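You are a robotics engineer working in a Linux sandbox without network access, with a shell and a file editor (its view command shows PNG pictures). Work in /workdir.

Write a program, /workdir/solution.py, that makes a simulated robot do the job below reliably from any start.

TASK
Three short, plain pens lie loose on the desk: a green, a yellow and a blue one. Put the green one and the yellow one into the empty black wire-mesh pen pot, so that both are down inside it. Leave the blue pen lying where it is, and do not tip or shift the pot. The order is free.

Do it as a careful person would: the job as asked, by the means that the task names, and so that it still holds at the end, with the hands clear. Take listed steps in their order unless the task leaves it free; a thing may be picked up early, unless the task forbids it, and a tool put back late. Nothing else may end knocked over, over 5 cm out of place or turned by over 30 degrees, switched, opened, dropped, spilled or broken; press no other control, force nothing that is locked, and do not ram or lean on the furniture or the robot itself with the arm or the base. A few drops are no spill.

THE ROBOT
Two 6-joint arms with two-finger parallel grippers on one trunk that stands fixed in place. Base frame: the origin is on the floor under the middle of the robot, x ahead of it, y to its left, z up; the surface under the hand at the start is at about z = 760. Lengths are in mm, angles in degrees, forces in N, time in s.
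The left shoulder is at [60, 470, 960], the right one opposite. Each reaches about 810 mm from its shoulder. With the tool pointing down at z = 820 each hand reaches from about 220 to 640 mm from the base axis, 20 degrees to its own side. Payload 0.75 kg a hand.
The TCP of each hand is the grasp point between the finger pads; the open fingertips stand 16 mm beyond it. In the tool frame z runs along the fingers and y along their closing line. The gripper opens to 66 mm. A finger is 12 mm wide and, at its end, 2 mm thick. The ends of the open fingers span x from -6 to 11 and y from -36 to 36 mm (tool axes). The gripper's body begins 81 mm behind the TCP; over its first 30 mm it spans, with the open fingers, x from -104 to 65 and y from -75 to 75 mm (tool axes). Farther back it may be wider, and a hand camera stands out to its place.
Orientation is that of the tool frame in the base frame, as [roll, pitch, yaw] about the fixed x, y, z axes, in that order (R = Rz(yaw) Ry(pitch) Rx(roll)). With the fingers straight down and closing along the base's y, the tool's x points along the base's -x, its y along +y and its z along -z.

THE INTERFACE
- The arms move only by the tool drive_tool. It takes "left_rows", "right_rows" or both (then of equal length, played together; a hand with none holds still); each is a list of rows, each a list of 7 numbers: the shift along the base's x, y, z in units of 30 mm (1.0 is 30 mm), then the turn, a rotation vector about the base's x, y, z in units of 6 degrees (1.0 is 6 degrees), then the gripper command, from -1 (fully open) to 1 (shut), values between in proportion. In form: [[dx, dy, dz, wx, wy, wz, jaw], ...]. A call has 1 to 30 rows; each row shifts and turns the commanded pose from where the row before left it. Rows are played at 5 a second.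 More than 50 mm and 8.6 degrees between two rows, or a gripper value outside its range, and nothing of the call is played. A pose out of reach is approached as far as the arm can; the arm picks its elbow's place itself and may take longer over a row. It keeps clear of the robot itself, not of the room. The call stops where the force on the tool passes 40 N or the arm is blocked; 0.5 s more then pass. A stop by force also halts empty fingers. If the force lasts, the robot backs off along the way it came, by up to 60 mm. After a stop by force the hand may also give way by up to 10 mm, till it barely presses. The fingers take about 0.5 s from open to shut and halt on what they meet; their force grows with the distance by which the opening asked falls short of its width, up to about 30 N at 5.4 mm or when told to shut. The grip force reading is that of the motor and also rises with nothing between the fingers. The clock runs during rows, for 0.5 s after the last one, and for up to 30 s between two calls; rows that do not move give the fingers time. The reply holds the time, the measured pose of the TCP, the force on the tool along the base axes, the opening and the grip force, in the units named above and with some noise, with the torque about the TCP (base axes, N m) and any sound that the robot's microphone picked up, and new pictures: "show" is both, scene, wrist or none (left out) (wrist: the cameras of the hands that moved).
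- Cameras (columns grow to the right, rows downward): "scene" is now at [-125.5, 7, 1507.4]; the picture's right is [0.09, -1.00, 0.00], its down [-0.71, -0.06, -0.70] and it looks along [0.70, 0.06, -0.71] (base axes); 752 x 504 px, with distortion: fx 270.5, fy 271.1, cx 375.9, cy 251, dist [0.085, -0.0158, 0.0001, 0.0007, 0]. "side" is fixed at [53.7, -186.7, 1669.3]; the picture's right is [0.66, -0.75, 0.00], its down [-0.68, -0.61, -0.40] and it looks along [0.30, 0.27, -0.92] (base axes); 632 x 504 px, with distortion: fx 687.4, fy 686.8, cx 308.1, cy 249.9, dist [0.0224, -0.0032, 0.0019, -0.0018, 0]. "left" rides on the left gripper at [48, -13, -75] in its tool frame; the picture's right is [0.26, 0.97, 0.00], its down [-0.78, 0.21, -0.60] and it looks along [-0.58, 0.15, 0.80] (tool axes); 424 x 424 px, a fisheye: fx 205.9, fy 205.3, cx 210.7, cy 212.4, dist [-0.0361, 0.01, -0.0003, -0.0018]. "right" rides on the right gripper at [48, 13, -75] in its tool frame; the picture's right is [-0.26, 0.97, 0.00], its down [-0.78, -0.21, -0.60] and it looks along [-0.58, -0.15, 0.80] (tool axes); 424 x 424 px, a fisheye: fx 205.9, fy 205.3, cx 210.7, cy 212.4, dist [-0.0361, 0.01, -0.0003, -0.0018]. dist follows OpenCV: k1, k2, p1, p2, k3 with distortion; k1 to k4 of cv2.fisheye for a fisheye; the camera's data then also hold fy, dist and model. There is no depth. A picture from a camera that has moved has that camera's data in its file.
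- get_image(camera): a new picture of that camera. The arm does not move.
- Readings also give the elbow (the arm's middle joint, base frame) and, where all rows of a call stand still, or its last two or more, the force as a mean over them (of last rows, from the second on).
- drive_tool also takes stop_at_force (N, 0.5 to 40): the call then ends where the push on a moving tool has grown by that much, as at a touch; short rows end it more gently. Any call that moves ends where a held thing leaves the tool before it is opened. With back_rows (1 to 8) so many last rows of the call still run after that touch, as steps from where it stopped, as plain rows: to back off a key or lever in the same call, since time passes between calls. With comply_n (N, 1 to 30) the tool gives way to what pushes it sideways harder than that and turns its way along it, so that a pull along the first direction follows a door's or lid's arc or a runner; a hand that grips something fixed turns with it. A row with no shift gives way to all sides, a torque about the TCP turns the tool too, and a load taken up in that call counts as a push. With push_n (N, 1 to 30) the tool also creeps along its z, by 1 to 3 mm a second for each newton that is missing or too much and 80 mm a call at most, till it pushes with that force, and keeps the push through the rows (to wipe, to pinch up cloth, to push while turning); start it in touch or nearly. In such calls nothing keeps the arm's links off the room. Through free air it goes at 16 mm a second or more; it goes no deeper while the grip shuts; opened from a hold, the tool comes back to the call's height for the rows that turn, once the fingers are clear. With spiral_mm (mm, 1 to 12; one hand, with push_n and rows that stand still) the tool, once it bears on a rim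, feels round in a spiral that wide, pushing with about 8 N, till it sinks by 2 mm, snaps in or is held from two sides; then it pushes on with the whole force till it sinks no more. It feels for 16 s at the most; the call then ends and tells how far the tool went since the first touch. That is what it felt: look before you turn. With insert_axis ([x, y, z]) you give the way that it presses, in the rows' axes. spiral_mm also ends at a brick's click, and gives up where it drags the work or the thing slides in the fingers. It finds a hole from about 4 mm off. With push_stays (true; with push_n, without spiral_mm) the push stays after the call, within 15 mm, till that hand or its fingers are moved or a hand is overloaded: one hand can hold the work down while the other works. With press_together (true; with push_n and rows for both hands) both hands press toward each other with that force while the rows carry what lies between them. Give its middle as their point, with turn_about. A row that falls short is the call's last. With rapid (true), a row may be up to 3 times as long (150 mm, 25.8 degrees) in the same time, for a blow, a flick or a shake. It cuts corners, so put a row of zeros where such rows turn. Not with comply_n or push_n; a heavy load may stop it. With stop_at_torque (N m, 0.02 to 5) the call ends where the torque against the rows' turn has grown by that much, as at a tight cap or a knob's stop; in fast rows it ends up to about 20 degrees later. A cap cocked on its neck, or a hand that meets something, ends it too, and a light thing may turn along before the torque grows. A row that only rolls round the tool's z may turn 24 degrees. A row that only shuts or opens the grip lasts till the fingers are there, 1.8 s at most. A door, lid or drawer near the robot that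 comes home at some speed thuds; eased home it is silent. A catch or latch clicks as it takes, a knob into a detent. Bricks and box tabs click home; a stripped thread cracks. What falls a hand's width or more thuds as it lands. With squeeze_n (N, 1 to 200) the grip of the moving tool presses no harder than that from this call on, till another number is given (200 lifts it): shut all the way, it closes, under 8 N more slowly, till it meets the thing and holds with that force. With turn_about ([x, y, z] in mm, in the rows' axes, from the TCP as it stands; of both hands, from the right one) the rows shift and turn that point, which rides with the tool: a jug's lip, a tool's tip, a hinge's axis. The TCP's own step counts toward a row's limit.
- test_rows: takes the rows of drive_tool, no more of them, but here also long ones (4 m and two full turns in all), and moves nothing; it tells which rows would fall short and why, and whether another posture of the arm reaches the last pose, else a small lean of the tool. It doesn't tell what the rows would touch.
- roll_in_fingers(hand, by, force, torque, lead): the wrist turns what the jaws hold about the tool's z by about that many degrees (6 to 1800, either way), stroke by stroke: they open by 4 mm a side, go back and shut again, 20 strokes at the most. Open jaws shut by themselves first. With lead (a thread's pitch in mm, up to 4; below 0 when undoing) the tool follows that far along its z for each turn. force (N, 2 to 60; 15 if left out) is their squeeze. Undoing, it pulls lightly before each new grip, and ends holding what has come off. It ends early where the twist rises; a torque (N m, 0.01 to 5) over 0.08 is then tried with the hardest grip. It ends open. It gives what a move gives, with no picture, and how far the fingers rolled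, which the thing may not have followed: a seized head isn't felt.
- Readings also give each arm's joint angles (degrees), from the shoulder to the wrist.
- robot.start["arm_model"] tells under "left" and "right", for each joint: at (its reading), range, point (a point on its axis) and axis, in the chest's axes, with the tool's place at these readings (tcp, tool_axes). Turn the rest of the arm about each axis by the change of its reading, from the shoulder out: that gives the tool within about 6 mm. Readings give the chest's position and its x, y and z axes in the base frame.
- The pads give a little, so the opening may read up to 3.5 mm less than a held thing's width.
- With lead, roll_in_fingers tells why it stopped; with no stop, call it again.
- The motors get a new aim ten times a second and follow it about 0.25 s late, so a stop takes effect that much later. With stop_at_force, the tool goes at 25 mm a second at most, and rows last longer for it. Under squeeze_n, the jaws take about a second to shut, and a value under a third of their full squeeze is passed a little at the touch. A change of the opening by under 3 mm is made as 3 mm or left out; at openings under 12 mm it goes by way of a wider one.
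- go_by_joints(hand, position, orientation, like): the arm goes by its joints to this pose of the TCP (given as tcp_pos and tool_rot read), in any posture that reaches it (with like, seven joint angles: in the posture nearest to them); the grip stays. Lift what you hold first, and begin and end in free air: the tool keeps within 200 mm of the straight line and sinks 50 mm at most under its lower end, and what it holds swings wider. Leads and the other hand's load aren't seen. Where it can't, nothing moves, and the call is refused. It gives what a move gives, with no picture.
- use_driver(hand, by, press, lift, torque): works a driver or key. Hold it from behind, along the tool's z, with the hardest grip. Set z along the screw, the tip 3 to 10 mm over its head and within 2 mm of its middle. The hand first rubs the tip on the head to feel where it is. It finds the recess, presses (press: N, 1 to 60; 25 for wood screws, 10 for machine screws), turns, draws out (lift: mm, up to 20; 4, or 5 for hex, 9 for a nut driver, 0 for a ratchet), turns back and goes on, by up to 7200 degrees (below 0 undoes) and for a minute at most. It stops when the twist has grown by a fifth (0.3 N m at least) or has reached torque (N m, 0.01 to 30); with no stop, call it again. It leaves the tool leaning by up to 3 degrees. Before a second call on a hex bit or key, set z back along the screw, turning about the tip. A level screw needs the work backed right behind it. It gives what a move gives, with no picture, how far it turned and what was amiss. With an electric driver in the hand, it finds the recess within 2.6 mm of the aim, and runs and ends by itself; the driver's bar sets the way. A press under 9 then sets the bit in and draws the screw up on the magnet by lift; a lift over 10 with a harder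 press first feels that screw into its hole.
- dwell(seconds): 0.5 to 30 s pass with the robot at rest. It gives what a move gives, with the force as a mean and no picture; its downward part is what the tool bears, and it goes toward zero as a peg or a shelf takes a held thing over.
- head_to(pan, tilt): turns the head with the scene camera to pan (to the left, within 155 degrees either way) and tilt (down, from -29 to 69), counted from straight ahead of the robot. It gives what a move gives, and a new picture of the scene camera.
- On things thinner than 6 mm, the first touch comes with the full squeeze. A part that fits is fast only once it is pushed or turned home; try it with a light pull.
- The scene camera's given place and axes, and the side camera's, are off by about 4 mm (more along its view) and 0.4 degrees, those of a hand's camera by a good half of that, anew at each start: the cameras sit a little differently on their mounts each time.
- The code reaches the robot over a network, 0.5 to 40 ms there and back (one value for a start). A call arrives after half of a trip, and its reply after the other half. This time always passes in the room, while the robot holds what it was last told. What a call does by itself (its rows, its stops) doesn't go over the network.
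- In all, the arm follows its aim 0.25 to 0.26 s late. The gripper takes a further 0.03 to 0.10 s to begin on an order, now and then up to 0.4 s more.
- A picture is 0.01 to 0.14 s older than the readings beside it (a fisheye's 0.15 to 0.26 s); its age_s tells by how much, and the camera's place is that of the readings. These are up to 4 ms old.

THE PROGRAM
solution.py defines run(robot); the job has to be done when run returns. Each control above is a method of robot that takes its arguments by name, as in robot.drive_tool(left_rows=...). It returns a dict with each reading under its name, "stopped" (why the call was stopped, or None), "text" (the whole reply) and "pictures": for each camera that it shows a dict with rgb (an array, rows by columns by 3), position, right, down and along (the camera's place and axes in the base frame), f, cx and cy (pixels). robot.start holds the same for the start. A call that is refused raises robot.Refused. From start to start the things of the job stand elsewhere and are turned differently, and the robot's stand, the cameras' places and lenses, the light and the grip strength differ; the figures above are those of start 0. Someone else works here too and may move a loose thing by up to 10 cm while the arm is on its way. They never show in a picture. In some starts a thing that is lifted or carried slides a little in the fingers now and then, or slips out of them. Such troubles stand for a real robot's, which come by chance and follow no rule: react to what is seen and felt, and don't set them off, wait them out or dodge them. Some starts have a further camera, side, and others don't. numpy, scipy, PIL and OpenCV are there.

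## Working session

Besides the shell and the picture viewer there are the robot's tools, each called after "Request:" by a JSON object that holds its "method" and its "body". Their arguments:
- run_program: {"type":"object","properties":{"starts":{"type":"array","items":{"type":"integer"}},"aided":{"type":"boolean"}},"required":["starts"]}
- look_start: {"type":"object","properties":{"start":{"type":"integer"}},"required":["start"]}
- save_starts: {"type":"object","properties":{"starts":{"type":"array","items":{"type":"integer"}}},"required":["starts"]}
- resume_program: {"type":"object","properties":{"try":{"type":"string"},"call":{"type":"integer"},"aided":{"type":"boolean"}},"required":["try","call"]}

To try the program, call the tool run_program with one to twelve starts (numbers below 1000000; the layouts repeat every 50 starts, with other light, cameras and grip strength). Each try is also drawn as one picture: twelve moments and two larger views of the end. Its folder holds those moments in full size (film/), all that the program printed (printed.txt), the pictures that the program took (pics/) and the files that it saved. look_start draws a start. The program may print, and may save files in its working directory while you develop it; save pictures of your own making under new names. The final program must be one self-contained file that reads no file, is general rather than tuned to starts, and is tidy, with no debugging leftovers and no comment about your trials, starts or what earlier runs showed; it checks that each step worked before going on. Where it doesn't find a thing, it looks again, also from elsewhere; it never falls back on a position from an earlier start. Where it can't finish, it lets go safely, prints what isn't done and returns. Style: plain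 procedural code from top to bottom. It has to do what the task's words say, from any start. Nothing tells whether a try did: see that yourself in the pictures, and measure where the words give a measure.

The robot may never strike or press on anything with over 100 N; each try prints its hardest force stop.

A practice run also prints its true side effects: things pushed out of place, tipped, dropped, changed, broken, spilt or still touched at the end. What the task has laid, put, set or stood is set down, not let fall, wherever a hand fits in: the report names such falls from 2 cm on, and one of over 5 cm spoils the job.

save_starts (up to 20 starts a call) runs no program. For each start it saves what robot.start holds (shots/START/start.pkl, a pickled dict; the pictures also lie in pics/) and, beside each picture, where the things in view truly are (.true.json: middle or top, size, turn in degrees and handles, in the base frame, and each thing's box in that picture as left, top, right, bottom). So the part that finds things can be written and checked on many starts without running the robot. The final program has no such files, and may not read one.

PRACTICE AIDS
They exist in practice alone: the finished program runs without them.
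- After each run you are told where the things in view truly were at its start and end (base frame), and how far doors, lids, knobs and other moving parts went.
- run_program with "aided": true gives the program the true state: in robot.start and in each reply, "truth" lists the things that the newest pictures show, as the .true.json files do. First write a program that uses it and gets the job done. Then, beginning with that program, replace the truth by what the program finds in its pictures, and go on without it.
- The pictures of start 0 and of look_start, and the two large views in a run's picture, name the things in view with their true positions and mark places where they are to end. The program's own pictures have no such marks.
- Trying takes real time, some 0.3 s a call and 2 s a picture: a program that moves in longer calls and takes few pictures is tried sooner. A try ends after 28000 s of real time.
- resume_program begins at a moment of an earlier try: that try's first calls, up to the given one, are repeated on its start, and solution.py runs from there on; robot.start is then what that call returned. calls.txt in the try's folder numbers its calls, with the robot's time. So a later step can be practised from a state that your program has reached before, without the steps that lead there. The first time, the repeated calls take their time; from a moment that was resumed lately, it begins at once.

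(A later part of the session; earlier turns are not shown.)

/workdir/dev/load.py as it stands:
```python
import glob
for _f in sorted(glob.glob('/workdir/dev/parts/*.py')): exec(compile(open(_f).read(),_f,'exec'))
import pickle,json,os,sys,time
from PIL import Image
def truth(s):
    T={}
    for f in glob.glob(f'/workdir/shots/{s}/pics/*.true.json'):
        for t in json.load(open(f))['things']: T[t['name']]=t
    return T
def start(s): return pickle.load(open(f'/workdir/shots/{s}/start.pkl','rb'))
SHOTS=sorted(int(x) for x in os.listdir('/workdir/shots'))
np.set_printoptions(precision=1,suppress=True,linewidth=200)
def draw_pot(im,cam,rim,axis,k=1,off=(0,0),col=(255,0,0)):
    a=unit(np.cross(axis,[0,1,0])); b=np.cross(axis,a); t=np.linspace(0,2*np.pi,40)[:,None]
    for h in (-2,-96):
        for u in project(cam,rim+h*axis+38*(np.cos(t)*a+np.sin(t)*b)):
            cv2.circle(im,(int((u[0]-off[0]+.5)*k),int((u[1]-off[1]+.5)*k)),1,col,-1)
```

```bash
cd /workdir; cat dev/parts/40_shape.py dev/parts/50_move.py dev/parts/55_look.py dev/parts/60_plan.py
```

```text
# ---------------------------------------------------------------- the hand's shape and reach

# Where the fingertips hold a pen, in the tool frame. The hand's shape is counted from there.
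PINCH = np.array([0.0, 0.0, 13.0])
FINGER_OUTLINE = np.array([[15.0, 14.4, -25.0], [9.3, 2.5, 3.0], [9.3, 0.1, 3.0],
                           [0.1, 0.1, 3.0], [-4.3, 1.3, -8.0]])   # a shut fingertip, as its camera sees it


def tool_rotation(heading, tilt, roll=0.0):
    """The hand's camera on the heading's side, the fingers tilted toward it, then rolled about it."""
    return Rotation.from_euler("ZXY", [heading, roll, -tilt], degrees=True) * Rotation.from_euler("x", np.pi)


def finger_points(opening):
    back = np.arange(0.0, 92.0, 3.0)
    middle = np.interp(back, [0, 65], [3.4, 1.5])
    wide = np.interp(back, [0, 50, 62, 75], [5.3, 20.4, 29, 25])
    thick = opening / 2 + np.interp(back, [0, 50, 60], [1.8, 24.2, 28])
    return np.vstack([np.c_[middle + a * wide, b * thick, 3.0 - back] for a in (-1, 0, 1) for b in (-1, 0, 1)])


def hand_points(opening):
    """Points on the fingers, their rail, the camera and the handle."""
    points = [finger_points(opening)]
    for low, high in (([-30, -72, -125], [30, 72, -94]),
                      ([36, -24, -101], [65, 24, -79]),
                      ([-104, -25, -138], [-40, 25, -94])):
        edges = [np.linspace(a, b, int((b - a) / 14) + 2) for a, b in zip(low, high)]
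        points.append(np.stack(np.meshgrid(*edges), axis=-1).reshape(-1, 3))
    return np.vstack(points)


def new_arm(start, hand):
    """What the program keeps about one arm."""
    model = start["arm_model"][hand]
    shoulder, elbow, wrist = np.array(model["point"])[[1, 3, 5]]
    side = 1.0 if hand == "left" else -1.0
    return {"hand": hand,
            "side": side,
            "camera": np.array([48.0, -13.0 * side, -75.0]) - PINCH,
            "shoulder": shoulder + start["chest position"],
            "links": np.linalg.norm([elbow - shoulder, wrist - elbow, model["tcp"] - wrist], axis=1),
            "lead": np.zeros(6),           # -1 to 1 a joint: the way in which it last moved
            "lean": Rotation.identity(),   # from the tool's rotation as read to the one as seen
            "doubt": 4.0,                  # how far that lean may still be off
            "mount": np.zeros(3),          # from the camera's place as given to the one as seen
            "jaw": -1.0,
            "missed": [],                  # the tool's rotations in picks that didn't work
            "grasp": None,                 # set while a pen is held
            "reading": start}


def sight_line(arm, rotation):
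    """The step from the pinch toward the hand's camera that gains 1 mm of height."""
    way = rotation.apply(arm["camera"])
    return way / way[2]


def joints_for(arm, pinch, rotation):
    """Bearing, upper arm's slope from upright, elbow's bend and the three wrist angles."""
    upper, fore, hand = arm["links"]
    wrist = pinch - rotation.apply(PINCH + hand * UP) - arm["shoulder"]
    bend = np.arccos(np.clip((wrist @ wrist - upper ** 2 - fore ** 2) / (2 * upper * fore), -1.0, 1.0))
    bearing = np.arctan2(wrist[1], wrist[0])
    slope = np.arctan2(np.hypot(*wrist[:2]), wrist[2]) - np.arctan2(fore * np.sin(bend), upper + fore * np.cos(bend))
    forearm = Rotation.from_euler("ZY", [bearing, slope + bend])
    return np.degrees([bearing, slope, bend, *(forearm.inv() * rotation).as_euler("ZYZ")])


def pose_for(arm, joints):
    upper, fore, hand = arm["links"]
    first = Rotation.from_euler("ZY", joints[:2], degrees=True)
    second = first * Rotation.from_euler("Y", joints[2], degrees=True)
    rotation = second * Rotation.from_euler("ZYZ", joints[3:], degrees=True)
    wrist = arm["shoulder"] + first.apply(upper * UP) + second.apply(fore * UP)
    return wrist + rotation.apply(PINCH + hand * UP), rotation


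def strain(arm, pinch, rotation):
    """0 for an easy posture, more near the ends of the joints' ranges, infinite beyond them.

    The ranges stop short of a straight elbow or wrist, where the force readings go wild.
    """
    joints = joints_for(arm, pinch, arm["lean"].inv() * rotation)
    room = np.minimum(joints - [-120, -20, 28, -125, 10, -168], [120, 76, 150, 125, 120, 168] - joints)
    return np.inf if room.min() < 0 else 6.0 * np.sum(np.maximum(1.0 - room / [5, 12, 25, 15, 10, 10], 0.0) ** 2)


# ---------------------------------------------------------------- moving

FRICTION = np.array([0.12, 0.8, 0.3, 0.2, 0.15, 0.0])   # how far each joint trails its command


def tool_pose(arm):
    """The pinch and the tool's rotation."""
    reading, hand = arm["reading"], arm["hand"]
    rotation = Rotation.from_euler("xyz", reading[hand + "_tool_rot"], degrees=True)
    return reading[hand + "_tcp_pos"] + rotation.apply(PINCH), arm["lean"] * rotation


def opening_of(arm):
    return arm["reading"][arm["hand"] + "_grip_width"]


def holds_pen(arm):
    """Whether the shut fingers are as far apart as with a pen lying squarely between them."""
    return 3.8 < opening_of(arm) < 2 * PEN_RADIUS


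def play(robot, arm, rows):
    for first in range(0, len(rows), 30):
        part = [[float(v) for v in row] + [arm["jaw"]] for row in rows[first:first + 30]]
        try:
            arm["reading"] = robot.drive_tool(**{arm["hand"] + "_rows": part})
        except robot.Refused as refusal:
            raise Trouble(f"a move of the {arm['hand']} arm was refused: {refusal}")
        if arm["reading"]["stopped"]:
            arm["lead"] = np.zeros(6)
            raise Trouble(f"the {arm['hand']} arm stopped: {arm['reading']['stopped']}")


def move(robot, arm, pinch, rotation=None, step=25.0):
    """Take the pinch along a straight line, with each joint's command leading by its friction."""
    here, now = tool_pose(arm)
    first = joints_for(arm, here, arm["lean"].inv() * now)
    last = joints_for(arm, pinch, arm["lean"].inv() * (now if rotation is None else rotation))
    turns = [pose_for(arm, first + t * (last - first))[1] for t in np.linspace(0.0, 1.0, 13)]
    sweep = 12 * max(np.degrees((b * a.inv()).magnitude()) for a, b in zip(turns, turns[1:]))
    count = int(max(np.linalg.norm(pinch - here) / step, sweep / 5.0)) + 1
    joints, rows = first, []
    command = pose_for(arm, first + FRICTION * arm["lead"])
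    for t in np.arange(1, count + 1) / count:
        aim = joints_for(arm, here + t * (pinch - here), pose_for(arm, first + t * (last - first))[1])
        arm["lead"] = np.clip(arm["lead"] + (aim - joints) / 0.06, -1.0, 1.0)
        point, turn = pose_for(arm, aim + FRICTION * arm["lead"])
        shift = point - turn.apply(PINCH) - command[0] + command[1].apply(PINCH)
        rows.append([*shift / 30.0, *(turn * command[1].inv()).as_rotvec(degrees=True) / 6.0])
        joints, command = aim, (point, turn)
    play(robot, arm, rows + [np.zeros(6)] * 2)


def settle(robot, arm, pinch, rotation, step, within):
    """Move, then correct until the readings are close to the aim."""
    for _ in range(4):
        move(robot, arm, pinch, rotation, step)
        miss = np.linalg.norm(tool_pose(arm)[0] - pinch)
        if miss < within:
            return
    if miss > within + 4.0:
        raise Trouble(f"the {arm['hand']} hand stays {miss:.0f} mm from its place")


def set_jaws(robot, arm, opening):
    arm["jaw"] = 1.0 - opening / 33.0
    play(robot, arm, np.zeros((4, 6)))


def touch_desk(robot, arm):
    """Sink along the line of sight until the fingertips rest on something, then ease off."""
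    way, short = sight_line(arm, tool_pose(arm)[1]), []
    while tool_pose(arm)[0][2] > DESK_Z - 15.0 and len(short) < 25:
        before = tool_pose(arm)[0]
        move(robot, arm, before - 3.0 * way)
        short.append(3.0 - before[2] + tool_pose(arm)[0][2])
        note('   touch', tool_pose(arm)[0], arm['reading'][arm['hand'] + '_wrist_force'])
        if sum(short[-2:]) > 4.5 and arm["reading"][arm["hand"] + "_wrist_force"][2] > 10.0:
            play(robot, arm, [[0.0, 0.0, sum(short[-3:]) / 30.0, 0.0, 0.0, 0.0]])
            note('   eased', tool_pose(arm)[0], arm['reading'][arm['hand'] + '_wrist_force'])
            return
    raise Trouble(f"the {arm['hand']} hand doesn't feel the desk")


def rise(robot, arm):
    """Straight up till the hand and its pen are higher than the pot; slowly at first."""
    for height, step in ((min(tool_pose(arm)[0][2] + 30.0, CARRY_Z), 10.0), (CARRY_Z, 25.0)):
        pinch = tool_pose(arm)[0]
        if pinch[2] < height - 10.0:
            move(robot, arm, np.r_[pinch[:2], height], step=step)


def park(robot, arm):
    """Out of the other hand's way and out of the head camera's view of the pot."""
    place = np.array([330.0, arm["side"] * 330.0, CARRY_Z + 30.0])
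    if np.linalg.norm(tool_pose(arm)[0] - place) > 30.0:
        rise(robot, arm)
        move(robot, arm, place, tool_rotation(arm["side"] * 150.0, 0.0))


# ---------------------------------------------------------------- the hand's camera

def turn_view(cam, turn, pivot):
    cam["position"] = pivot + turn.apply(cam["position"] - pivot)
    for axis in ("right", "down", "along"):
        cam[axis] = turn.apply(cam[axis])


def look(robot, arm):
    """A picture of the hand's camera, with its place corrected and the fingers marked."""
    cam = dict(robot.get_image(camera=arm["hand"])["pictures"][arm["hand"]])
    pinch, rotation = tool_pose(arm)
    turn_view(cam, arm["lean"], pinch)
    cam["position"] = cam["position"] + rotation.apply(arm["mount"])
    fingers = finger_points(opening_of(arm) + 3.0)
    outline = project(cam, pinch + rotation.apply(fingers[fingers[:, 2] > -55.0] + 1.5 * UP))
    mask = np.zeros(cam["rgb"].shape[:2], np.uint8)
    outline = np.vstack([outline, len(mask) * np.array([[-0.5, 1.0], [1.5, 1.0]])])
    cam["fingers"] = cv2.fillConvexPoly(mask, cv2.convexHull(outline.astype(np.int32)), 1) > 0
    return cam


def look_at(robot, arm, spot):
    """A picture of a spot on the desk from high above and a little aside; None if out of reach."""
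    heading = heading_of(arm["shoulder"] - spot)
    for tilt in (22.0, 32.0, 42.0):
        rotation = tool_rotation(heading, -tilt)
        camera = np.r_[spot[:2], DESK_Z] + 280.0 * (UP + np.tan(np.radians(tilt - 2.0)) * level(heading))
        pinch = camera - rotation.apply(arm["camera"])
        if strain(arm, pinch, rotation) < np.inf:
            rise(robot, arm)
            move(robot, arm, pinch, rotation)
            return look(robot, arm)
    return None


def finger_scores(cam, pinch, rotation, opening, mounts, gap):
    """How well the dark fingertips fit a picture, with the camera shifted by each of mounts."""
    shade, votes = shade_of(cam, gap), []
    for mirror in (1.0, -1.0):
        corners = pinch + rotation.apply((FINGER_OUTLINE + [0.0, opening / 2, 0.0]) * [1.0, mirror, 1.0])
        sights = unit(corners - cam["position"])
        for a, b, outward in zip(corners, corners[1:], sights - sights.mean(axis=0)):
            points = np.linspace(a, b, 10)[1:-1] - rotation.apply(mounts)[:, None]
            votes.append(np.tanh(edge_contrast(cam, shade, points, b - a, outward, gap) / 0.4))
    return np.nan_to_num(np.hstack(votes)).mean(axis=1)


def find_mount(robot, arm):
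    """Measure where the camera sits on the hand, from the fingertips seen against the wall."""
    move(robot, arm, np.array([420.0, arm["side"] * 450.0, 1150.0]), tool_rotation(-arm["side"] * 150.0, -75.0))
    views = []
    for opening in (66.0, 40.0):
        set_jaws(robot, arm, opening)
        views.append((look(robot, arm), *tool_pose(arm), opening_of(arm)))
    mount, score = climb(lambda tries, gap: np.mean([finger_scores(*view, tries, gap) for view in views], axis=0),
                         np.zeros((1, 3)), [3.0] * 3, [0.4, 0.4, 0.8], (5.0, 2.5, 1.2))
    note('mount', arm['hand'], mount, score)
    if score > 0.45 and np.linalg.norm(mount) < 14.0:
        arm["mount"] = mount
    set_jaws(robot, arm, PICK_OPENING)


def see_pot(arm, cam, area, least=0.45):
    """The rim's centre, or None. The pot stands upright, so its axis corrects the arm's lean."""
    rim, axis, score = search_pot(cam, area, arm["doubt"])
    note('   pot', rim, np.degrees(axis[:2]), score)
    if score < least:
        return None
    turn, pinch = Rotation.align_vectors([UP], [axis])[0], tool_pose(arm)[0]
    arm["lean"], arm["doubt"] = turn * arm["lean"], max(0.6 * arm["doubt"], 1.5)
    turn_view(cam, turn, pinch)
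    return pinch + turn.apply(rim - pinch)


def see_tip(arm, cam):
    """Where the held pen's free end is in the tool frame. The pen can swing only between the fingers."""
    grasp = arm["grasp"]
    pinch, rotation = tool_pose(arm)
    slants = np.arange(10.0, 110.0)
    arc = (PEN_LENGTH - grasp["inset"] - 4.0) * level(slants)[:, [1, 2, 0]]
    band = arc[:, None] + np.linspace(-6.0, 6.0, 13)[:, None] * [0.0, 1.0, 0.0]
    tint = sample(cam, tint_of(cam, grasp["colour"]), pinch + rotation.apply(band.reshape(-1, 3)).reshape(band.shape))
    tint = np.nan_to_num(tint).max(axis=1)
    strength = np.median(tint[:15])
    gone = np.convolve(tint < 0.5 * strength, np.ones(4), "valid") == 4
    note('   tip', strength, slants[gone.argmax()])
    if not holds_pen(arm) or strength < 0.08 or not gone.any():
        raise Trouble(f"the {grasp['colour']} pen isn't seen in the fingers")
    return (PEN_LENGTH - grasp["inset"]) * unit(arc[gone.argmax()])


# ---------------------------------------------------------------- planning

PLATFORM_X, PLATFORM_Z = 181.0, 832.0   # the robot keeps its hands out of what is nearer and lower


def clearance(points, rim, blue):
    """How far each point is from the pot and, if its ends are known, from the blue pen."""
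    gaps = np.hypot(np.maximum(apart(points, rim) - POT_RADIUS, 0.0), np.maximum(points[:, 2] - RIM_Z, 0.0))
    if blue is not None:
        to_blue = np.linalg.norm(points[:, None] - np.linspace(*blue, 17), axis=2).min(axis=1)
        gaps = np.minimum(gaps, to_blue - PEN_RADIUS)
    return gaps


def grasp_pose(arm, grasp, height=0.0):
    """The pinch and rotation for taking a lying pen near the first of its ends, or on the way there.

    The last stretch follows the camera's line of sight, so the pen shows between the
    fingertips. Higher up, the hand stays back so that its fingers don't hide the pen.
    """
    near, far = grasp["ends"]
    heading = heading_of(far - near) + grasp["yaw"]
    rotation = tool_rotation(heading, grasp["tilt"], grasp["roll"])
    low, back = min(height, 60.0), np.interp(height, [20.0, 60.0, 120.0, 200.0], [0.0, 22.0, 48.0, 100.0])
    way = low * sight_line(arm, rotation) + (height - low) * UP - back * level(heading)
    return near + grasp["inset"] * unit(far - near) + way, rotation


def plan_grasp(arm, ends, rim, blue):
    """The least awkward grasp by the first end that touches nothing else, or None."""
    body, best = hand_points(PICK_OPENING), None
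    doubt = 0.05 * np.linalg.norm(body, axis=1)   # the tool's lean is known only roughly
    for tilt, yaw, roll in itertools.product((38.0, 32.0, 26.0, 20.0), (0.0, -10.0, 10.0, -20.0, 20.0, -30.0, 30.0),
                                             (0.0, -8.0, 8.0)):
        cost = 0.6 * (38.0 - tilt) + (yaw / 10) ** 2 + (roll / 4) ** 2
        if best and cost >= best["cost"]:
            continue
        grasp = {"ends": ends, "inset": 9.0, "tilt": tilt, "yaw": yaw, "roll": roll}
        way = np.array([grasp_pose(arm, grasp, height)[0] for height in (-6.0, 20.0, 40.0, 60.0, 90.0, 200.0)])
        pinch, rotation = grasp_pose(arm, grasp)
        points = way[:-1, None] + rotation.apply(body)
        gap = min(np.min(clearance(part, rim, blue) - doubt) for part in points)
        if yaw:   # the pen swings into line as the fingers shut
            swept = level(heading_of(ends[1] - ends[0]) + np.linspace(0.0, yaw, 4)[1:])
            tips = np.vstack([pinch + reach * swept for reach in (25.0, 40.0, 55.0, 70.0)])
            gap = min(gap, clearance(tips, rim, blue).min() - PEN_RADIUS)
        as_read = way[:-1, None] + (arm["lean"].inv() * rotation).apply(body)
        gap = min(gap, as_read[as_read[..., 2] < PLATFORM_Z, 0].min() - PLATFORM_X)
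        if gap < 3.0:
            continue
        beyond = points[0, :, 0].max() - ends[:, 0].max()   # the desk's far side is crowded
        cost += max(18.0 - gap, 0.0) ** 2 / 8 + max(beyond - 40.0, 0.0) / 6
        cost += max(strain(arm, place, rotation) for place in (way[0], *way[4:], np.r_[pinch[:2], CARRY_Z]))
        cost += sum(max(4.0 - np.degrees((rotation * other.inv()).magnitude()) / 4, 0.0) for other in arm["missed"])
        if cost < (best["cost"] if best else np.inf):
            best = dict(grasp, cost=cost, gap=gap)
    return best


def lift_over(points, radius, gap):
    """For each row of points: the lift that keeps them gap from a level ring round the origin."""
    room = gap ** 2 - (apart(points, 0.0) - radius) ** 2
    return np.where(room > 0, np.sqrt(np.abs(room)) - points[..., 2], -np.inf).max(axis=1)


def release_offset(heading, tilt, tip):
    """Where to let go, from the rim's centre, of a pen whose free end is at tip in the tool frame.

    The hand leans away from the heading and the pen back toward it. Both go straight
    down as deep as the fingers stay clear of the rim, and the pen of one that leans
    across the pot. The cost is the pen's fall, and more where it comes near the wall.
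    """
    rotation = tool_rotation(heading, -tilt)
    shifts = np.arange(-24.0, 15.0)[:, None, None] * level(heading)
    body = rotation.apply(hand_points(RELEASE_OPENING)) + shifts
    pen = rotation.apply(np.linspace(tip, tip - PEN_LENGTH * unit(tip), 41)) + shifts
    pen_gap = MESH_RADIUS - PEN_RADIUS - apart(pen, 0.0).max(axis=1)
    height = np.maximum(lift_over(body, MESH_RADIUS, RIM_GAP),
                        lift_over(pen, 0.0, 2 * PEN_RADIUS + 3.0) + LEANING_PEN_Z - RIM_Z)
    fall = height + pen[:, 0, 2] + POT_HEIGHT - 1.0
    cost = np.maximum(fall, 4.0) + np.maximum(RIM_GAP + 3.0 - pen_gap, 0.0) ** 2
    i = cost.argmin()
    return shifts[i, 0] + (height[i] + max(4.0 - fall[i], 0.0)) * UP, cost[i]


def plan_release(arm, rim, tip):
    """The heading and tilt that let the pen fall least, of those this arm reaches, or None."""
    heading, best = heading_of(arm["shoulder"] - rim), None
    for tilt in np.arange(5.0, 61.0, 5.0):
        offset, fall = release_offset(heading, tilt, tip)
        places = (rim + offset, np.r_[(rim + offset)[:2], CARRY_Z])
        cost = fall + max(strain(arm, place, tool_rotation(heading, -tilt)) for place in places)
        if fall < 42.0 and cost < (best["cost"] if best else np.inf):
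            best = {"heading": heading, "tilt": tilt, "fall": fall, "cost": cost}
    return best


def choose(arms, colour, ends, rim, blue):
    """The arm and the grasp with which this pen is easiest to take and to put in."""
    options = []
    for arm, turned in itertools.product(arms, (ends, ends[::-1])):
        grasp = plan_grasp(arm, turned, rim, blue)
        if grasp:
            tip = (PEN_LENGTH - grasp["inset"]) * level(86.0 - grasp["tilt"])[[1, 2, 0]]
            release = plan_release(arm, rim, tip)
            if release:
                options.append((grasp["cost"] + release["cost"], arm, dict(grasp, colour=colour)))
                note('option', colour, arm['hand'], {k: v for k, v in grasp.items() if k != 'ends'}, release['tilt'], release['fall'], release['cost'])
    if not options:
        raise Trouble(f"neither hand gets at the {colour} pen")
    return min(options, key=lambda option: option[0])[1:]
```

```bash
cd /workdir; cat dev/parts/70_task.py; cat dev/wrap.py; cat dev/t_calls.py; cat dev/show.sh
```

```text
# ---------------------------------------------------------------- the job

LOOKOUTS = [np.array([x, y, DESK_Z]) for y in (0.0, 220.0, -220.0) for x in (330.0, 480.0)]


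def make_room(robot, arms, arm):
    for other in arms:
        if other is not arm:
            park(robot, other)


def find_pot(robot, arms, scene):
    """The rim's centre, and a hand's picture of the pot from above."""
    for spot, arm in itertools.product([search_pot(scene, DESK_AREA, 0.5)[0]] + LOOKOUTS, arms):
        make_room(robot, arms, arm)
        for _ in range(2):
            cam = look_at(robot, arm, spot)
            rim = see_pot(arm, cam, DESK_AREA) if cam else None
            if rim is None:
                break
            if apart(rim, spot) < 50.0:
                return rim, cam
            spot = rim
    raise Trouble("the pot isn't to be seen")


def find_pen(robot, arms, scene, colour, rim):
    """The pen's ends, the pot's rim and the blue pen's ends, as a hand sees them from over the pen."""
    for first_spot in [search_pen(scene, tint_of(scene, colour), DESK_AREA)[0]] + LOOKOUTS:
        for arm in sorted(arms, key=lambda arm: apart(arm["shoulder"], first_spot)):
            make_room(robot, arms, arm)
            spot = first_spot
            for _ in range(2):
                cam = look_at(robot, arm, spot)
                if not cam:
                    break
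                seen = see_pot(arm, cam, around(rim, 70.0), 0.55)
                ends = lying_pen(cam, colour, DESK_AREA)
                if ends is None:
                    break
                if is_whole(ends) and apart(ends.mean(axis=0), spot) < 60.0:
                    return ends, rim if seen is None else seen, lying_pen(cam, "blue", around(spot, 150.0))
                spot = ends.mean(axis=0)
    raise Trouble(f"the {colour} pen isn't to be seen")


def follow_pen(cam, grasp, slack):
    """The grasp with the pen's ends as seen now, if they are still about where they were."""
    ends = lying_pen(cam, grasp["colour"], around(grasp["ends"].mean(axis=0), slack + 10.0))
    if is_whole(ends):
        for turned, inset in ((ends, 9.0), (ends[::-1], 13.0)):   # the point is no hold
            if apart(turned, grasp["ends"]).max() < slack and np.diff(turned, axis=0)[0] @ np.diff(grasp["ends"], axis=0)[0] > 0:
                return dict(grasp, ends=turned, inset=inset)
    raise Trouble(f"the {grasp['colour']} pen isn't seen where it was")


def follow_pot(arm, cam, rim, slack):
    """The rim's centre as seen now, if the pot is still about where it was."""
    expected = pot_in_view(cam, rim)
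    seen = see_pot(arm, cam, around(rim, 130.0), 0.45 if expected else 0.62)
    if seen is None and not expected:
        return rim
    if seen is None or apart(seen, rim) > slack:
        raise Trouble("the pot isn't seen where it was")
    return seen


def pick(robot, arm, grasp, rim):
    """Come down on the pen step by step, watching it and the pot, and lift it."""
    rise(robot, arm)
    set_jaws(robot, arm, PICK_OPENING)
    move(robot, arm, *grasp_pose(arm, grasp, 200.0))
    cam = look(robot, arm)
    rim = follow_pot(arm, cam, rim, 60.0)
    grasp = follow_pen(cam, grasp, 60.0)
    again = plan_grasp(arm, grasp["ends"], rim, lying_pen(cam, "blue", around(grasp["ends"][0], 150.0)))
    if again is None:
        raise Trouble(f"there is no room to take the {grasp['colour']} pen")
    grasp.update(again)
    arm["missed"].append(grasp_pose(arm, grasp)[1])
    note('again', {k: v for k, v in grasp.items() if k != 'ends'})
    for height, slack in ((120.0, 30.0), (60.0, 20.0), (20.0, 15.0)):
        move(robot, arm, *grasp_pose(arm, grasp, height))
        cam = look(robot, arm)
        note('pick', height, tool_pose(arm)[0] - grasp_pose(arm, grasp, height)[0])
        if height > 20.0:
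            rim = follow_pot(arm, cam, rim, slack)
        grasp = follow_pen(cam, grasp, slack)
    settle(robot, arm, *grasp_pose(arm, grasp, 12.0), 25.0, 2.5)
    touch_desk(robot, arm)
    arm["grasp"] = grasp
    for opening in (17.0, 13.5, 10.0, 6.5):   # little by little, so that the pen settles between the fingers
        set_jaws(robot, arm, opening)
    note('soft', tool_pose(arm)[0] - grasp_pose(arm, grasp)[0], opening_of(arm), arm['reading'][arm['hand'] + '_wrist_force'])
    set_jaws(robot, arm, 0.0)
    note('shut', tool_pose(arm)[0] - grasp_pose(arm, grasp)[0], grasp['inset'], opening_of(arm), arm['reading'][arm['hand'] + '_wrist_force'])
    if not holds_pen(arm):
        raise Trouble(f"the fingers have missed the {grasp['colour']} pen")
    arm["missed"].pop()
    rise(robot, arm)


def put(robot, arm, rim):
    """Lower the held pen into the pot step by step, watching both, and let go at the bottom."""
    cam = look_at(robot, arm, rim) or look(robot, arm)
    tip = see_tip(arm, cam)
    rim = follow_pot(arm, cam, rim, 50.0)
    plan = plan_release(arm, rim, tip)
    if plan is None:
        lay_down(robot, arm, rim)
        raise Trouble(f"the {arm['hand']} hand doesn't reach into the pot")
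    note('release', plan)
    rotation = tool_rotation(plan["heading"], -plan["tilt"])
    offset = release_offset(plan["heading"], plan["tilt"], tip)[0]
    for height, step, slack in ((95.0, 25.0, 28.0), (55.0, 12.0, 12.0), (22.0, 12.0, 8.0)):
        settle(robot, arm, rim + np.r_[offset[:2], max(height, offset[2] + 10.0)], rotation, step, 7.0)
        cam = look(robot, arm)
        seen = see_pot(arm, cam, around(rim, 130.0))
        note('put', height, seen)
        if seen is None or apart(seen, rim) > slack:
            raise Trouble("the pot isn't seen where it was")
        rim = seen
        if height > 50.0:
            offset, cost = release_offset(plan["heading"], plan["tilt"], see_tip(arm, cam))
            note('   offset', offset, cost)
            if cost > plan["fall"] + 12.0:
                raise Trouble("the pen has slid in the fingers")
    settle(robot, arm, rim + offset, rotation, 6.0, 4.5)
    note('down', tool_pose(arm)[0] - rim - offset, *search_pot(look(robot, arm), around(rim, 20.0), 0.5)[::2])
    set_jaws(robot, arm, RELEASE_OPENING)
    arm["grasp"] = None
    rise(robot, arm)


def lay_down(robot, arm, rim):
    """Put the held pen back on the desk where it came from, or as near as the pot allows."""
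    rise(robot, arm)
    pinch, rotation = grasp_pose(arm, arm["grasp"])
    points = np.vstack([pinch + rotation.apply(hand_points(PICK_OPENING)), np.linspace(*arm["grasp"]["ends"], 9)])
    shift = np.zeros(3)
    while clearance(points + shift, rim, None).min() < 8.0:
        shift += 10.0 * level(heading_of(pinch - rim))
    move(robot, arm, np.r_[(pinch + shift)[:2], CARRY_Z], rotation)
    move(robot, arm, pinch + shift + 20.0 * sight_line(arm, rotation), rotation)
    touch_desk(robot, arm)
    set_jaws(robot, arm, PICK_OPENING)
    arm["grasp"] = None
    rise(robot, arm)


def check_grip(robot, arm):
    """After a step that didn't work: keep a pen that is held firmly, and else open the fingers."""
    if arm["grasp"]:
        set_jaws(robot, arm, 0.0)
        if not holds_pen(arm):
            arm["grasp"] = None
            set_jaws(robot, arm, RELEASE_OPENING)


def run(robot):
    arms = [new_arm(robot.start, hand) for hand in ("left", "right")]
    left_over, rim = list(WANTED), None
    try:
        for arm in arms:
            find_mount(robot, arm)
    except Trouble as trouble:
        print(f"Going on with the cameras' places as given: {trouble}.")

    for turn in range(ROUNDS + 1):
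        try:
            for arm in arms:
                check_grip(robot, arm)
                park(robot, arm)
            holder = next((arm for arm in arms if arm["grasp"]), None)
            scene = robot.head_to(pan=0.0, tilt=52.0)["pictures"]["scene"]
            note('ROUND', turn)
            rim, cam = find_pot(robot, arms if turn % 2 else arms[::-1], scene)
            left_over = [colour for colour in WANTED
                         if (holder and holder["grasp"]["colour"] == colour) or not pen_in_pot(cam, colour, rim)]
            if not left_over or turn == ROUNDS:
                break
            if holder:
                make_room(robot, arms, holder)
            else:
                colour = left_over[turn % len(left_over)]
                ends, rim, blue = find_pen(robot, arms, scene, colour, rim)
                holder, grasp = choose(arms, colour, ends, rim, blue)
                make_room(robot, arms, holder)
                pick(robot, holder, grasp, rim)
            put(robot, holder, rim)
        except Trouble as trouble:
            note('TROUBLE', str(trouble))
            print(f"Looking again: {trouble}.")

    for arm in arms:
        try:
            if arm["grasp"] and holds_pen(arm):
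                lay_down(robot, arm, rim)
            park(robot, arm)
        except Trouble as trouble:
            print(f"Not tidied up: {trouble}.")
    for colour in left_over:
        print(f"Not done: the {colour} pen isn't seen in the pot.")
    if not left_over:
        print("Done: the green and the yellow pen are in the pot.")


# ---- development logging
import pickle, traceback
LOG=[]
np.set_printoptions(precision=1,suppress=True,linewidth=200)
def fmt(x):
    if isinstance(x,(float,np.floating)): return str(round(float(x),2))
    if isinstance(x,(tuple,list)): return "("+" ".join(fmt(y) for y in x)+")"
    if isinstance(x,dict): return " ".join(k+"="+fmt(v) for k,v in x.items())
    return str(x)
def note(*a):
    LOG.append(('note',a,None)); open('notes.txt','a').write(' '.join(fmt(x) for x in a)+'\n')
class Spy:
    def __init__(s,r): s._r=r; s.start=r.start; s.Refused=r.Refused; LOG.append(('start',{},r.start))
    def __getattr__(s,n):
        f=getattr(s._r,n)
        def g(**k):
            r=f(**k); LOG.append((n,k,r))
            if r.get('stopped'): note('STOPPED',r['stopped'])
            return r
        return g
_run=run
def run(robot):
    try: _run(Spy(robot))
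    except Exception: note(traceback.format_exc()); raise
    finally: pickle.dump(LOG,open('log.pkl','wb'))
# t_calls.py RUN NOTE k before after : calls around the k-th note of that kind
exec(open('/workdir/dev/load.py').read())
run,kind,k,b,a=sys.argv[1],sys.argv[2],*map(int,sys.argv[3:6])
L=pickle.load(open(f'/workdir/runs/{run}/log.pkl','rb'))
j=[i for i,(n,kk,r) in enumerate(L) if n=='note' and str(kk[0]).strip()==kind][k]
idx=[i for i,x in enumerate(L) if x[0]=='drive_tool']
for i in [i for i in idx if i<j][-b:]+[i for i in idx if i>j][:a]:
    n,kk,r=L[i]; h='left' if 'left_rows' in kk else 'right'; rows=np.array(kk[h+'_rows'])
    R=Rotation.from_euler('xyz',r[h+'_tool_rot'],degrees=True)
    T={t['name']:t for t in r.get('truth') or []}
    print(i,h[0],len(rows),'cmd',rows[:,:3].sum(0)*30,'pinch',r[h+'_tcp_pos']+R.apply(PINCH),'F',np.array(r[h+'_wrist_force']),'w',r[h+'_grip_width'],'q',np.round(r[h+'_joint angles']).astype(int)[[0,1,3,4,5,6]],*[(n[:5],t['centre'],t['foot_top_z'][0]) for n,t in T.items() if len(sys.argv)>6 and n in(sys.argv[6]+' mini pen','pen pot')])
    t=r['text'].split('\n')[0]
    if 'short' in r['text'] or r['stopped']: print('     ',t[:330])
# show.sh RUN : short view of notes
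grep -v "touch\|eased\|inside\|blue" /workdir/runs/$1/notes.txt | cut -c1-${2:-140}
```

```bash
cd /workdir; sh dev/show.sh 025_start52 150 | head -90; python3 dev/t_calls.py 025_start52 TROUBLE 1 5 3 yellow
```

```text
mount left [ 1.9  0.7 -1.4] 0.97
mount right [ 0.8 -0.1 -0.3] 0.91
ROUND 0
   pot [381.8  60.7 869.1] [ 0.5 -3.3] 0.86
   pot [389.9  57.  859. ] [-0.9  0.9] 0.96
   pen green 0.32 ([ 409.2 -130.8  763.5] 75.0 18.71)
option green right inset=9.0 tilt=38.0 yaw=0.0 roll=0.0 cost=0.08 gap=68.06 25.0 13.38 15.06
   pot [378.4  56.6 862.7] [ 0.9 -0.8] 0.91
   pen green 0.33 ([ 403.8 -132.8  763.5] 75.5 19.32)
again inset=9.0 tilt=38.0 yaw=0.0 roll=0.0 cost=0.36 gap=63.6 colour=green
pick 120.0 [-2.2 -0.8  1.5]
   pot [383.   57.1 857.7] [0.5 0.2] 0.98
   pen green 0.37 ([ 405.5 -133.2  763.5] 76.0 18.94)
pick 60.0 [-0.9 -2.3 -2.4]
   pot [382.9  57.8 854. ] [-0.4 -0.6] 0.61
   pen green 0.38 ([ 405.1 -134.   763.5] 75.0 18.65)
pick 20.0 [-0.5 -0.1 -1. ]
   pen green 0.39 ([ 405.5 -134.   763.5] 73.0 18.61)
soft [ 3.5  2.7 -0.1] 6.7 (-0.8 -3.5 5.9)
shut [ 3.2  2.  -0.5] 9.0 5.3 (-4.9 -4.4 4.4)
   tip 0.39 48.0
   pot [383.3  56.4 868.2] [-0.5 -0.3] 0.76
release heading=-121.51 tilt=25.0 fall=13.38 cost=14.31
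   pot [383.4  56.6 868.5] [0.8 0.2] 0.7
put 95.0 [384.6  56.9 868.4]
   tip 0.36 48.0
   offset [  6.8  11.1 -18.3] 13.38
   pot [384.2  58.5 866.3] [-0.7  0.8] 0.79
put 55.0 [383.5  59.4 866.2]
   tip 0.39 49.0
   offset [  7.3  11.9 -19. ] 13.17
   pot [383.4  59.3 866.1] [-0.3  0.1] 0.74
put 22.0 [383.3  59.3 866.1]
down [ 0.5 -1.2 -0.3] [384.3  59.1 866.3] 0.6
ROUND 1
   pot [386.7  47.9 864.4] [-3.9  0.5] 0.8
   pot [380.1  52.8 863.9] [0.1 0.5] 0.84
   pen yellow 0.49 ([407.3 128.7 763.5] 77.0 -21.15)
option yellow left inset=9.0 tilt=32.0 yaw=-30.0 roll=-8.0 cost=24.34 gap=12.7 20.0 12.03 12.03
   pot [382.9  60.7 856.7] [ 0.3 -0.2] 0.85
   pen yellow 0.45 ([408.8 136.1 763.5] 76.0 -20.52)
again inset=9.0 tilt=32.0 yaw=-30.0 roll=-8.0 cost=23.47 gap=13.26 colour=yellow
pick 120.0 [-3.   1.5 -2.6]
   pot [381.3  56.5 855. ] [ 0.  -0.9] 0.88
   pen yellow 0.5 ([407.8 132.7 763.5] 74.0 -21.07)
pick 60.0 [-0.3  1.1 -0.4]
   pot [381.1  54.7 856.8] [ 0.3 -0.4] 0.93
   pen yellow 0.52 ([408.  131.5 763.5] 74.0 -21.25)
pick 20.0 [-0.4  0.8 -1.4]
   pen yellow 0.48 ([407.7 131.2 763.5] 74.5 -21.45)
soft [ 1.4 -1.1  2. ] 7.8 (-0.8 2.9 4.5)
shut [ 0.6 -1.9  2.1] 9.0 7.0 (-0.5 1.1 2.7)
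TROUBLE the fingers have missed the yellow pen
STOPPED stopped in row 8 (left hand): the held thing left the tool; the commanded pose is now the measured one
TROUBLE the left arm stopped: stopped in row 8 (left hand): the held thing left the tool; the commanded pose is now the measured one
ROUND 3
   pot [380.   45.6 864.3] [-0.8  1.4] 0.84
   pot [377.6  54.  864.5] [-0.2  1.3] 0.64
   pen yellow 0.48 ([326.2 155.3 763.5] 76.5 -27.31)
option yellow left inset=9.0 tilt=20.0 yaw=0.0 roll=0.0 cost=21.58 gap=9.48 30.0 22.7 22.96
   pot [373.   42.7 857.1] [-0.8 -0.7] 0.78
   pen yellow 0.45 ([320.  144.1 763.5] 76.0 -28.16)
again inset=9.0 tilt=20.0 yaw=-10.0 roll=0.0 cost=19.01 gap=12.68 colour=yellow
pick 120.0 [-1.   0.4 -0.8]
   pot [373.   40.  859.9] [1.  0.6] 0.56
   pen yellow 0.49 ([321.4 142.1 763.5] 76.0 -28.48)
pick 60.0 [-2.5  2.3 -2.5]
   pot [373.4  40.8 860.1] [1.6 1.2] 0.59
   pen yellow 0.52 ([322.2 141.4 763.5] 75.0 -28.91)
pick 20.0 [-0.3  0.8 -0.9]
   pen yellow 0.47 ([321.4 141.8 763.5] 76.5 -29.41)
soft [ 0.1 -2.3  4.5] 6.2 (1.6 -2.0 4.4)
shut [-0.2 -2.5  4.4] 9.0 5.3 (-1.2 1.1 4.7)
   tip 0.54 72.0
   pot [375.4  48.8 863.3] [ 0.1 -1. ] 0.64
release heading=126.71 tilt=35.0 fall=27.97 cost=30.69
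   pot [375.3  45.8 867.1] [1.2 0.5] 0.73
put 95.0 [377.2  46.7 867. ]
   tip 0.6 72.0
   offset [ 11.4 -15.2 -13.2] 27.97
   pot [376.4  45.6 865.4] [-0.4 -0.7] 0.74
put 55.0 [376.   44.9 865.3]
   tip 0.61 71.0
   offset [ 10.8 -14.4 -12.8] 26.86
   pot [376.   45.1 865.5] [0.7 0.7] 0.69
put 22.0 [376.3  45.4 865.5]
down [-0.4  0.2  0.7] [376.8  45.2 865.8] 0.64
ROUND 4
   pot [382.1  58.4 867.7] [-0.2 -0.4] 0.82
157 l 4 cmd [0. 0. 0.] pinch [417.5 126.9 765.5] F [-0.8  2.9  4.5] w 7.8 q [ 39  31 113  73  11 100] ('pen p', [387.0, 57.0, 809.0], 760.0) ('yello', [448.0, 114.0, 763.0], 759.0)
159 l 4 cmd [0. 0. 0.] pinch [416.7 126.1 765.6] F [-0.5  1.1  2.7] w 7.0 q [ 39  31 113  73  11 100] ('pen p', [387.0, 57.0, 809.0], 760.0) ('yello', [446.0, 110.0, 763.0], 759.0)
162 l 4 cmd [0. 0. 0.] pinch [416.5 126.1 765.5] F [-0.9  1.8  2.8] w 6.7 q [ 39  31 113  73  11 100] ('pen p', [387.0, 57.0, 809.0], 760.0) ('yello', [445.0, 108.0, 763.0], 759.0)
163 l 6 cmd [ 1.4 -2.1 42.3] pinch [413.9 129.9 789.6] F [ 1.9 -2.4 -9.1] w 5.0 q [ 39  27 113  55  14 118] ('pen p', [387.0, 57.0, 809.0], 760.0) ('yello', [435.0, 110.0, 774.0], 758.0)
164 l 9 cmd [ -0.9   1.5 169.8] pinch [416.6 126.6 958. ] F [ 4.8 -4.3  3.6] w 0.0 q [ 39   9 103  18  38 157] ('pen p', [387.0, 57.0, 809.0], 760.0) ('yello', [370.0, 139.0, 763.0], 759.0)
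      time: 164.7
167 l 4 cmd [0. 0. 0.] pinch [416.6 126.6 957.8] F [ 3.4 -3.9  2.8] w 0.0 q [ 39   9 103  18  38 157] ('pen p', [387.0, 57.0, 809.0], 760.0) ('yello', [370.0, 139.0, 763.0], 759.0)
168 l 4 cmd [0. 0. 0.] pinch [416.4 126.4 957.9] F [ 0.5 -1.4  0.8] w 12.9 q [ 39   9 103  19  38 157] ('pen p', [387.0, 57.0, 809.0], 760.0) ('yello', [370.0, 139.0, 763.0], 759.0)
169 l 30 cmd [-75.3 176.6  31.4] pinch [340.4 305.2 987.7] F [11.4 -7.9 -0.2] w 12.9 q [ 30  -8 110   1  74  18] ('pen p', [387.0, 57.0, 809.0], 760.0) ('yello', [370.0, 139.0, 763.0], 759.0)
```

```bash
cd /workdir; sh dev/show.sh 025_start60 150 | grep -v "^   p\|option" | head -60; python3 dev/t_calls.py 025_start60 TROUBLE 0 5 3 yellow;  python3 dev/t_calls.py 025_start60 TROUBLE 0 5 3 green
```

```text
mount left [ 4.2  1.5 -1.8] 0.95
mount right [ 1.8 -1.1 -0.8] 0.88
ROUND 0
again inset=9.0 tilt=38.0 yaw=0.0 roll=0.0 cost=0.0 gap=24.51 colour=green
pick 120.0 [-0.3 -3.6 -2.8]
pick 60.0 [-2.1 -1.5  0.1]
pick 20.0 [ 0.8 -1.3 -3.2]
soft [-0.3  3.   3.5] 6.4 (-2.8 -7.9 4.2)
shut [0.1 4.  4.1] 9.0 5.2 (-1.4 -1.1 4.2)
   tip 0.37 50.0
release heading=-126.73 tilt=20.0 fall=10.11 cost=10.75
put 95.0 [409.1  -1.  859.7]
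   tip 0.38 50.0
   offset [ 10.2  13.6 -25.4] 10.11
put 55.0 [407.4  -0.6 859.4]
   tip 0.38 50.0
   offset [ 10.2  13.6 -25.4] 10.11
put 22.0 [406.9   1.  859. ]
down [-1.4 -1.1  0.1] [408.5   1.9 857.7] 0.48
ROUND 1
again inset=9.0 tilt=32.0 yaw=-10.0 roll=0.0 cost=7.39 gap=20.09 colour=yellow
pick 120.0 [-2.5  4.2 -0.3]
pick 60.0 [-0.2  0.2 -1.5]
pick 20.0 [-0.6  0.5  0.7]
STOPPED stopped in row 3 (left hand): the held thing left the tool; the commanded pose is now the measured one
TROUBLE the left arm stopped: stopped in row 3 (left hand): the held thing left the tool; the commanded pose is now the measured one
ROUND 2
   tip 0.57 41.0
release heading=125.62 tilt=15.0 fall=6.75 cost=7.75
put 95.0 [400.7  -4.8 865.6]
   tip 0.52 41.0
   offset [  7.   -9.8 -26.4] 6.75
put 55.0 [403.   -9.2 866.2]
   tip 0.57 41.0
   offset [  7.   -9.8 -26.4] 6.75
put 22.0 [403.8  -9.1 865.7]
down [ 0.2 -0.1  0.6] [405.3  -8.7 865.7] 0.5
ROUND 3
153 l 1 cmd [0.  0.  5.7] pinch [348.6 109.9 759.9] F [-6.8  6.9  9.6] w 21.8 q [  57   29  122 -114   14  -42] ('pen p', [409.0, 4.0, 809.0], 760.0) ('yello', [399.0, 117.0, 763.0], 759.0)
155 l 4 cmd [0. 0. 0.] pinch [348.4 109.4 759.9] F [-6.1  6.5  6.6] w 17.0 q [  57   29  122 -114   14  -42] ('pen p', [409.0, 4.0, 809.0], 760.0) ('yello', [399.0, 116.0, 763.0], 759.0)
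156 l 4 cmd [0. 0. 0.] pinch [348.4 109.3 759.9] F [-7.7  6.3  8.4] w 14.6 q [  57   29  122 -114   14  -42] ('pen p', [409.0, 4.0, 809.0], 760.0) ('yello', [398.0, 115.0, 763.0], 759.0)
157 l 4 cmd [0. 0. 0.] pinch [349.3 108.8 759.8] F [-2.1  3.1  7. ] w 9.4 q [  57   29  122 -115   14  -41] ('pen p', [409.0, 4.0, 809.0], 760.0) ('yello', [398.0, 113.0, 763.0], 759.0)
158 l 4 cmd [0. 0. 0.] pinch [349.7 107.7 760.7] F [-2.1 -0.3  1.3] w 6.2 q [  57   29  122 -115   14  -41] ('pen p', [409.0, 4.0, 809.0], 760.0) ('yello', [396.0, 105.0, 764.0], 760.0)
      time: 153.2
161 l 4 cmd [0. 0. 0.] pinch [349.7 107.5 760.8] F [-1.4 -0.2  0.6] w 5.2 q [  57   29  122 -115   14  -41] ('pen p', [409.0, 4.0, 809.0], 760.0) ('yello', [396.0, 104.0, 764.0], 760.0)
162 l 6 cmd [ 0.3  0.4 34.7] pinch [349.4 108.7 784.8] F [ 4.1 -9.  -9.8] w 5.2 q [ 57  25 122 -94  12 -62] ('pen p', [409.0, 4.0, 809.0], 760.0) ('yello', [394.0, 110.0, 784.0], 779.0)
163 l 9 cmd [  0.7  -0.5 176.5] pinch [351.5 106.7 957.8] F [ -0.1  -0.2 -10.1] w 5.2 q [  57    3  112  -23   33 -137] ('pen p', [409.0, 4.0, 809.0], 760.0) ('yello', [383.0, 108.0, 946.0], 937.0)
153 l 1 cmd [0.  0.  5.7] pinch [348.6 109.9 759.9] F [-6.8  6.9  9.6] w 21.8 q [  57   29  122 -114   14  -42] ('green', [412.0, -2.0, 785.0], 761.0) ('pen p', [409.0, 4.0, 809.0], 760.0)
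155 l 4 cmd [0. 0. 0.] pinch [348.4 109.4 759.9] F [-6.1  6.5  6.6] w 17.0 q [  57   29  122 -114   14  -42] ('green', [412.0, -2.0, 785.0], 761.0) ('pen p', [409.0, 4.0, 809.0], 760.0)
156 l 4 cmd [0. 0. 0.] pinch [348.4 109.3 759.9] F [-7.7  6.3  8.4] w 14.6 q [  57   29  122 -114   14  -42] ('green', [412.0, -2.0, 785.0], 761.0) ('pen p', [409.0, 4.0, 809.0], 760.0)
157 l 4 cmd [0. 0. 0.] pinch [349.3 108.8 759.8] F [-2.1  3.1  7. ] w 9.4 q [  57   29  122 -115   14  -41] ('green', [412.0, -2.0, 785.0], 761.0) ('pen p', [409.0, 4.0, 809.0], 760.0)
158 l 4 cmd [0. 0. 0.] pinch [349.7 107.7 760.7] F [-2.1 -0.3  1.3] w 6.2 q [  57   29  122 -115   14  -41] ('green', [412.0, -2.0, 785.0], 761.0) ('pen p', [409.0, 4.0, 809.0], 760.0)
      time: 153.2
161 l 4 cmd [0. 0. 0.] pinch [349.7 107.5 760.8] F [-1.4 -0.2  0.6] w 5.2 q [  57   29  122 -115   14  -41] ('green', [412.0, -2.0, 785.0], 761.0) ('pen p', [409.0, 4.0, 809.0], 760.0)
162 l 6 cmd [ 0.3  0.4 34.7] pinch [349.4 108.7 784.8] F [ 4.1 -9.  -9.8] w 5.2 q [ 57  25 122 -94  12 -62] ('green', [412.0, -2.0, 785.0], 761.0) ('pen p', [409.0, 4.0, 809.0], 760.0)
163 l 9 cmd [  0.7  -0.5 176.5] pinch [351.5 106.7 957.8] F [ -0.1  -0.2 -10.1] w 5.2 q [  57    3  112  -23   33 -137] ('green', [412.0, -2.0, 785.0], 761.0) ('pen p', [409.0, 4.0, 809.0], 760.0)
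```

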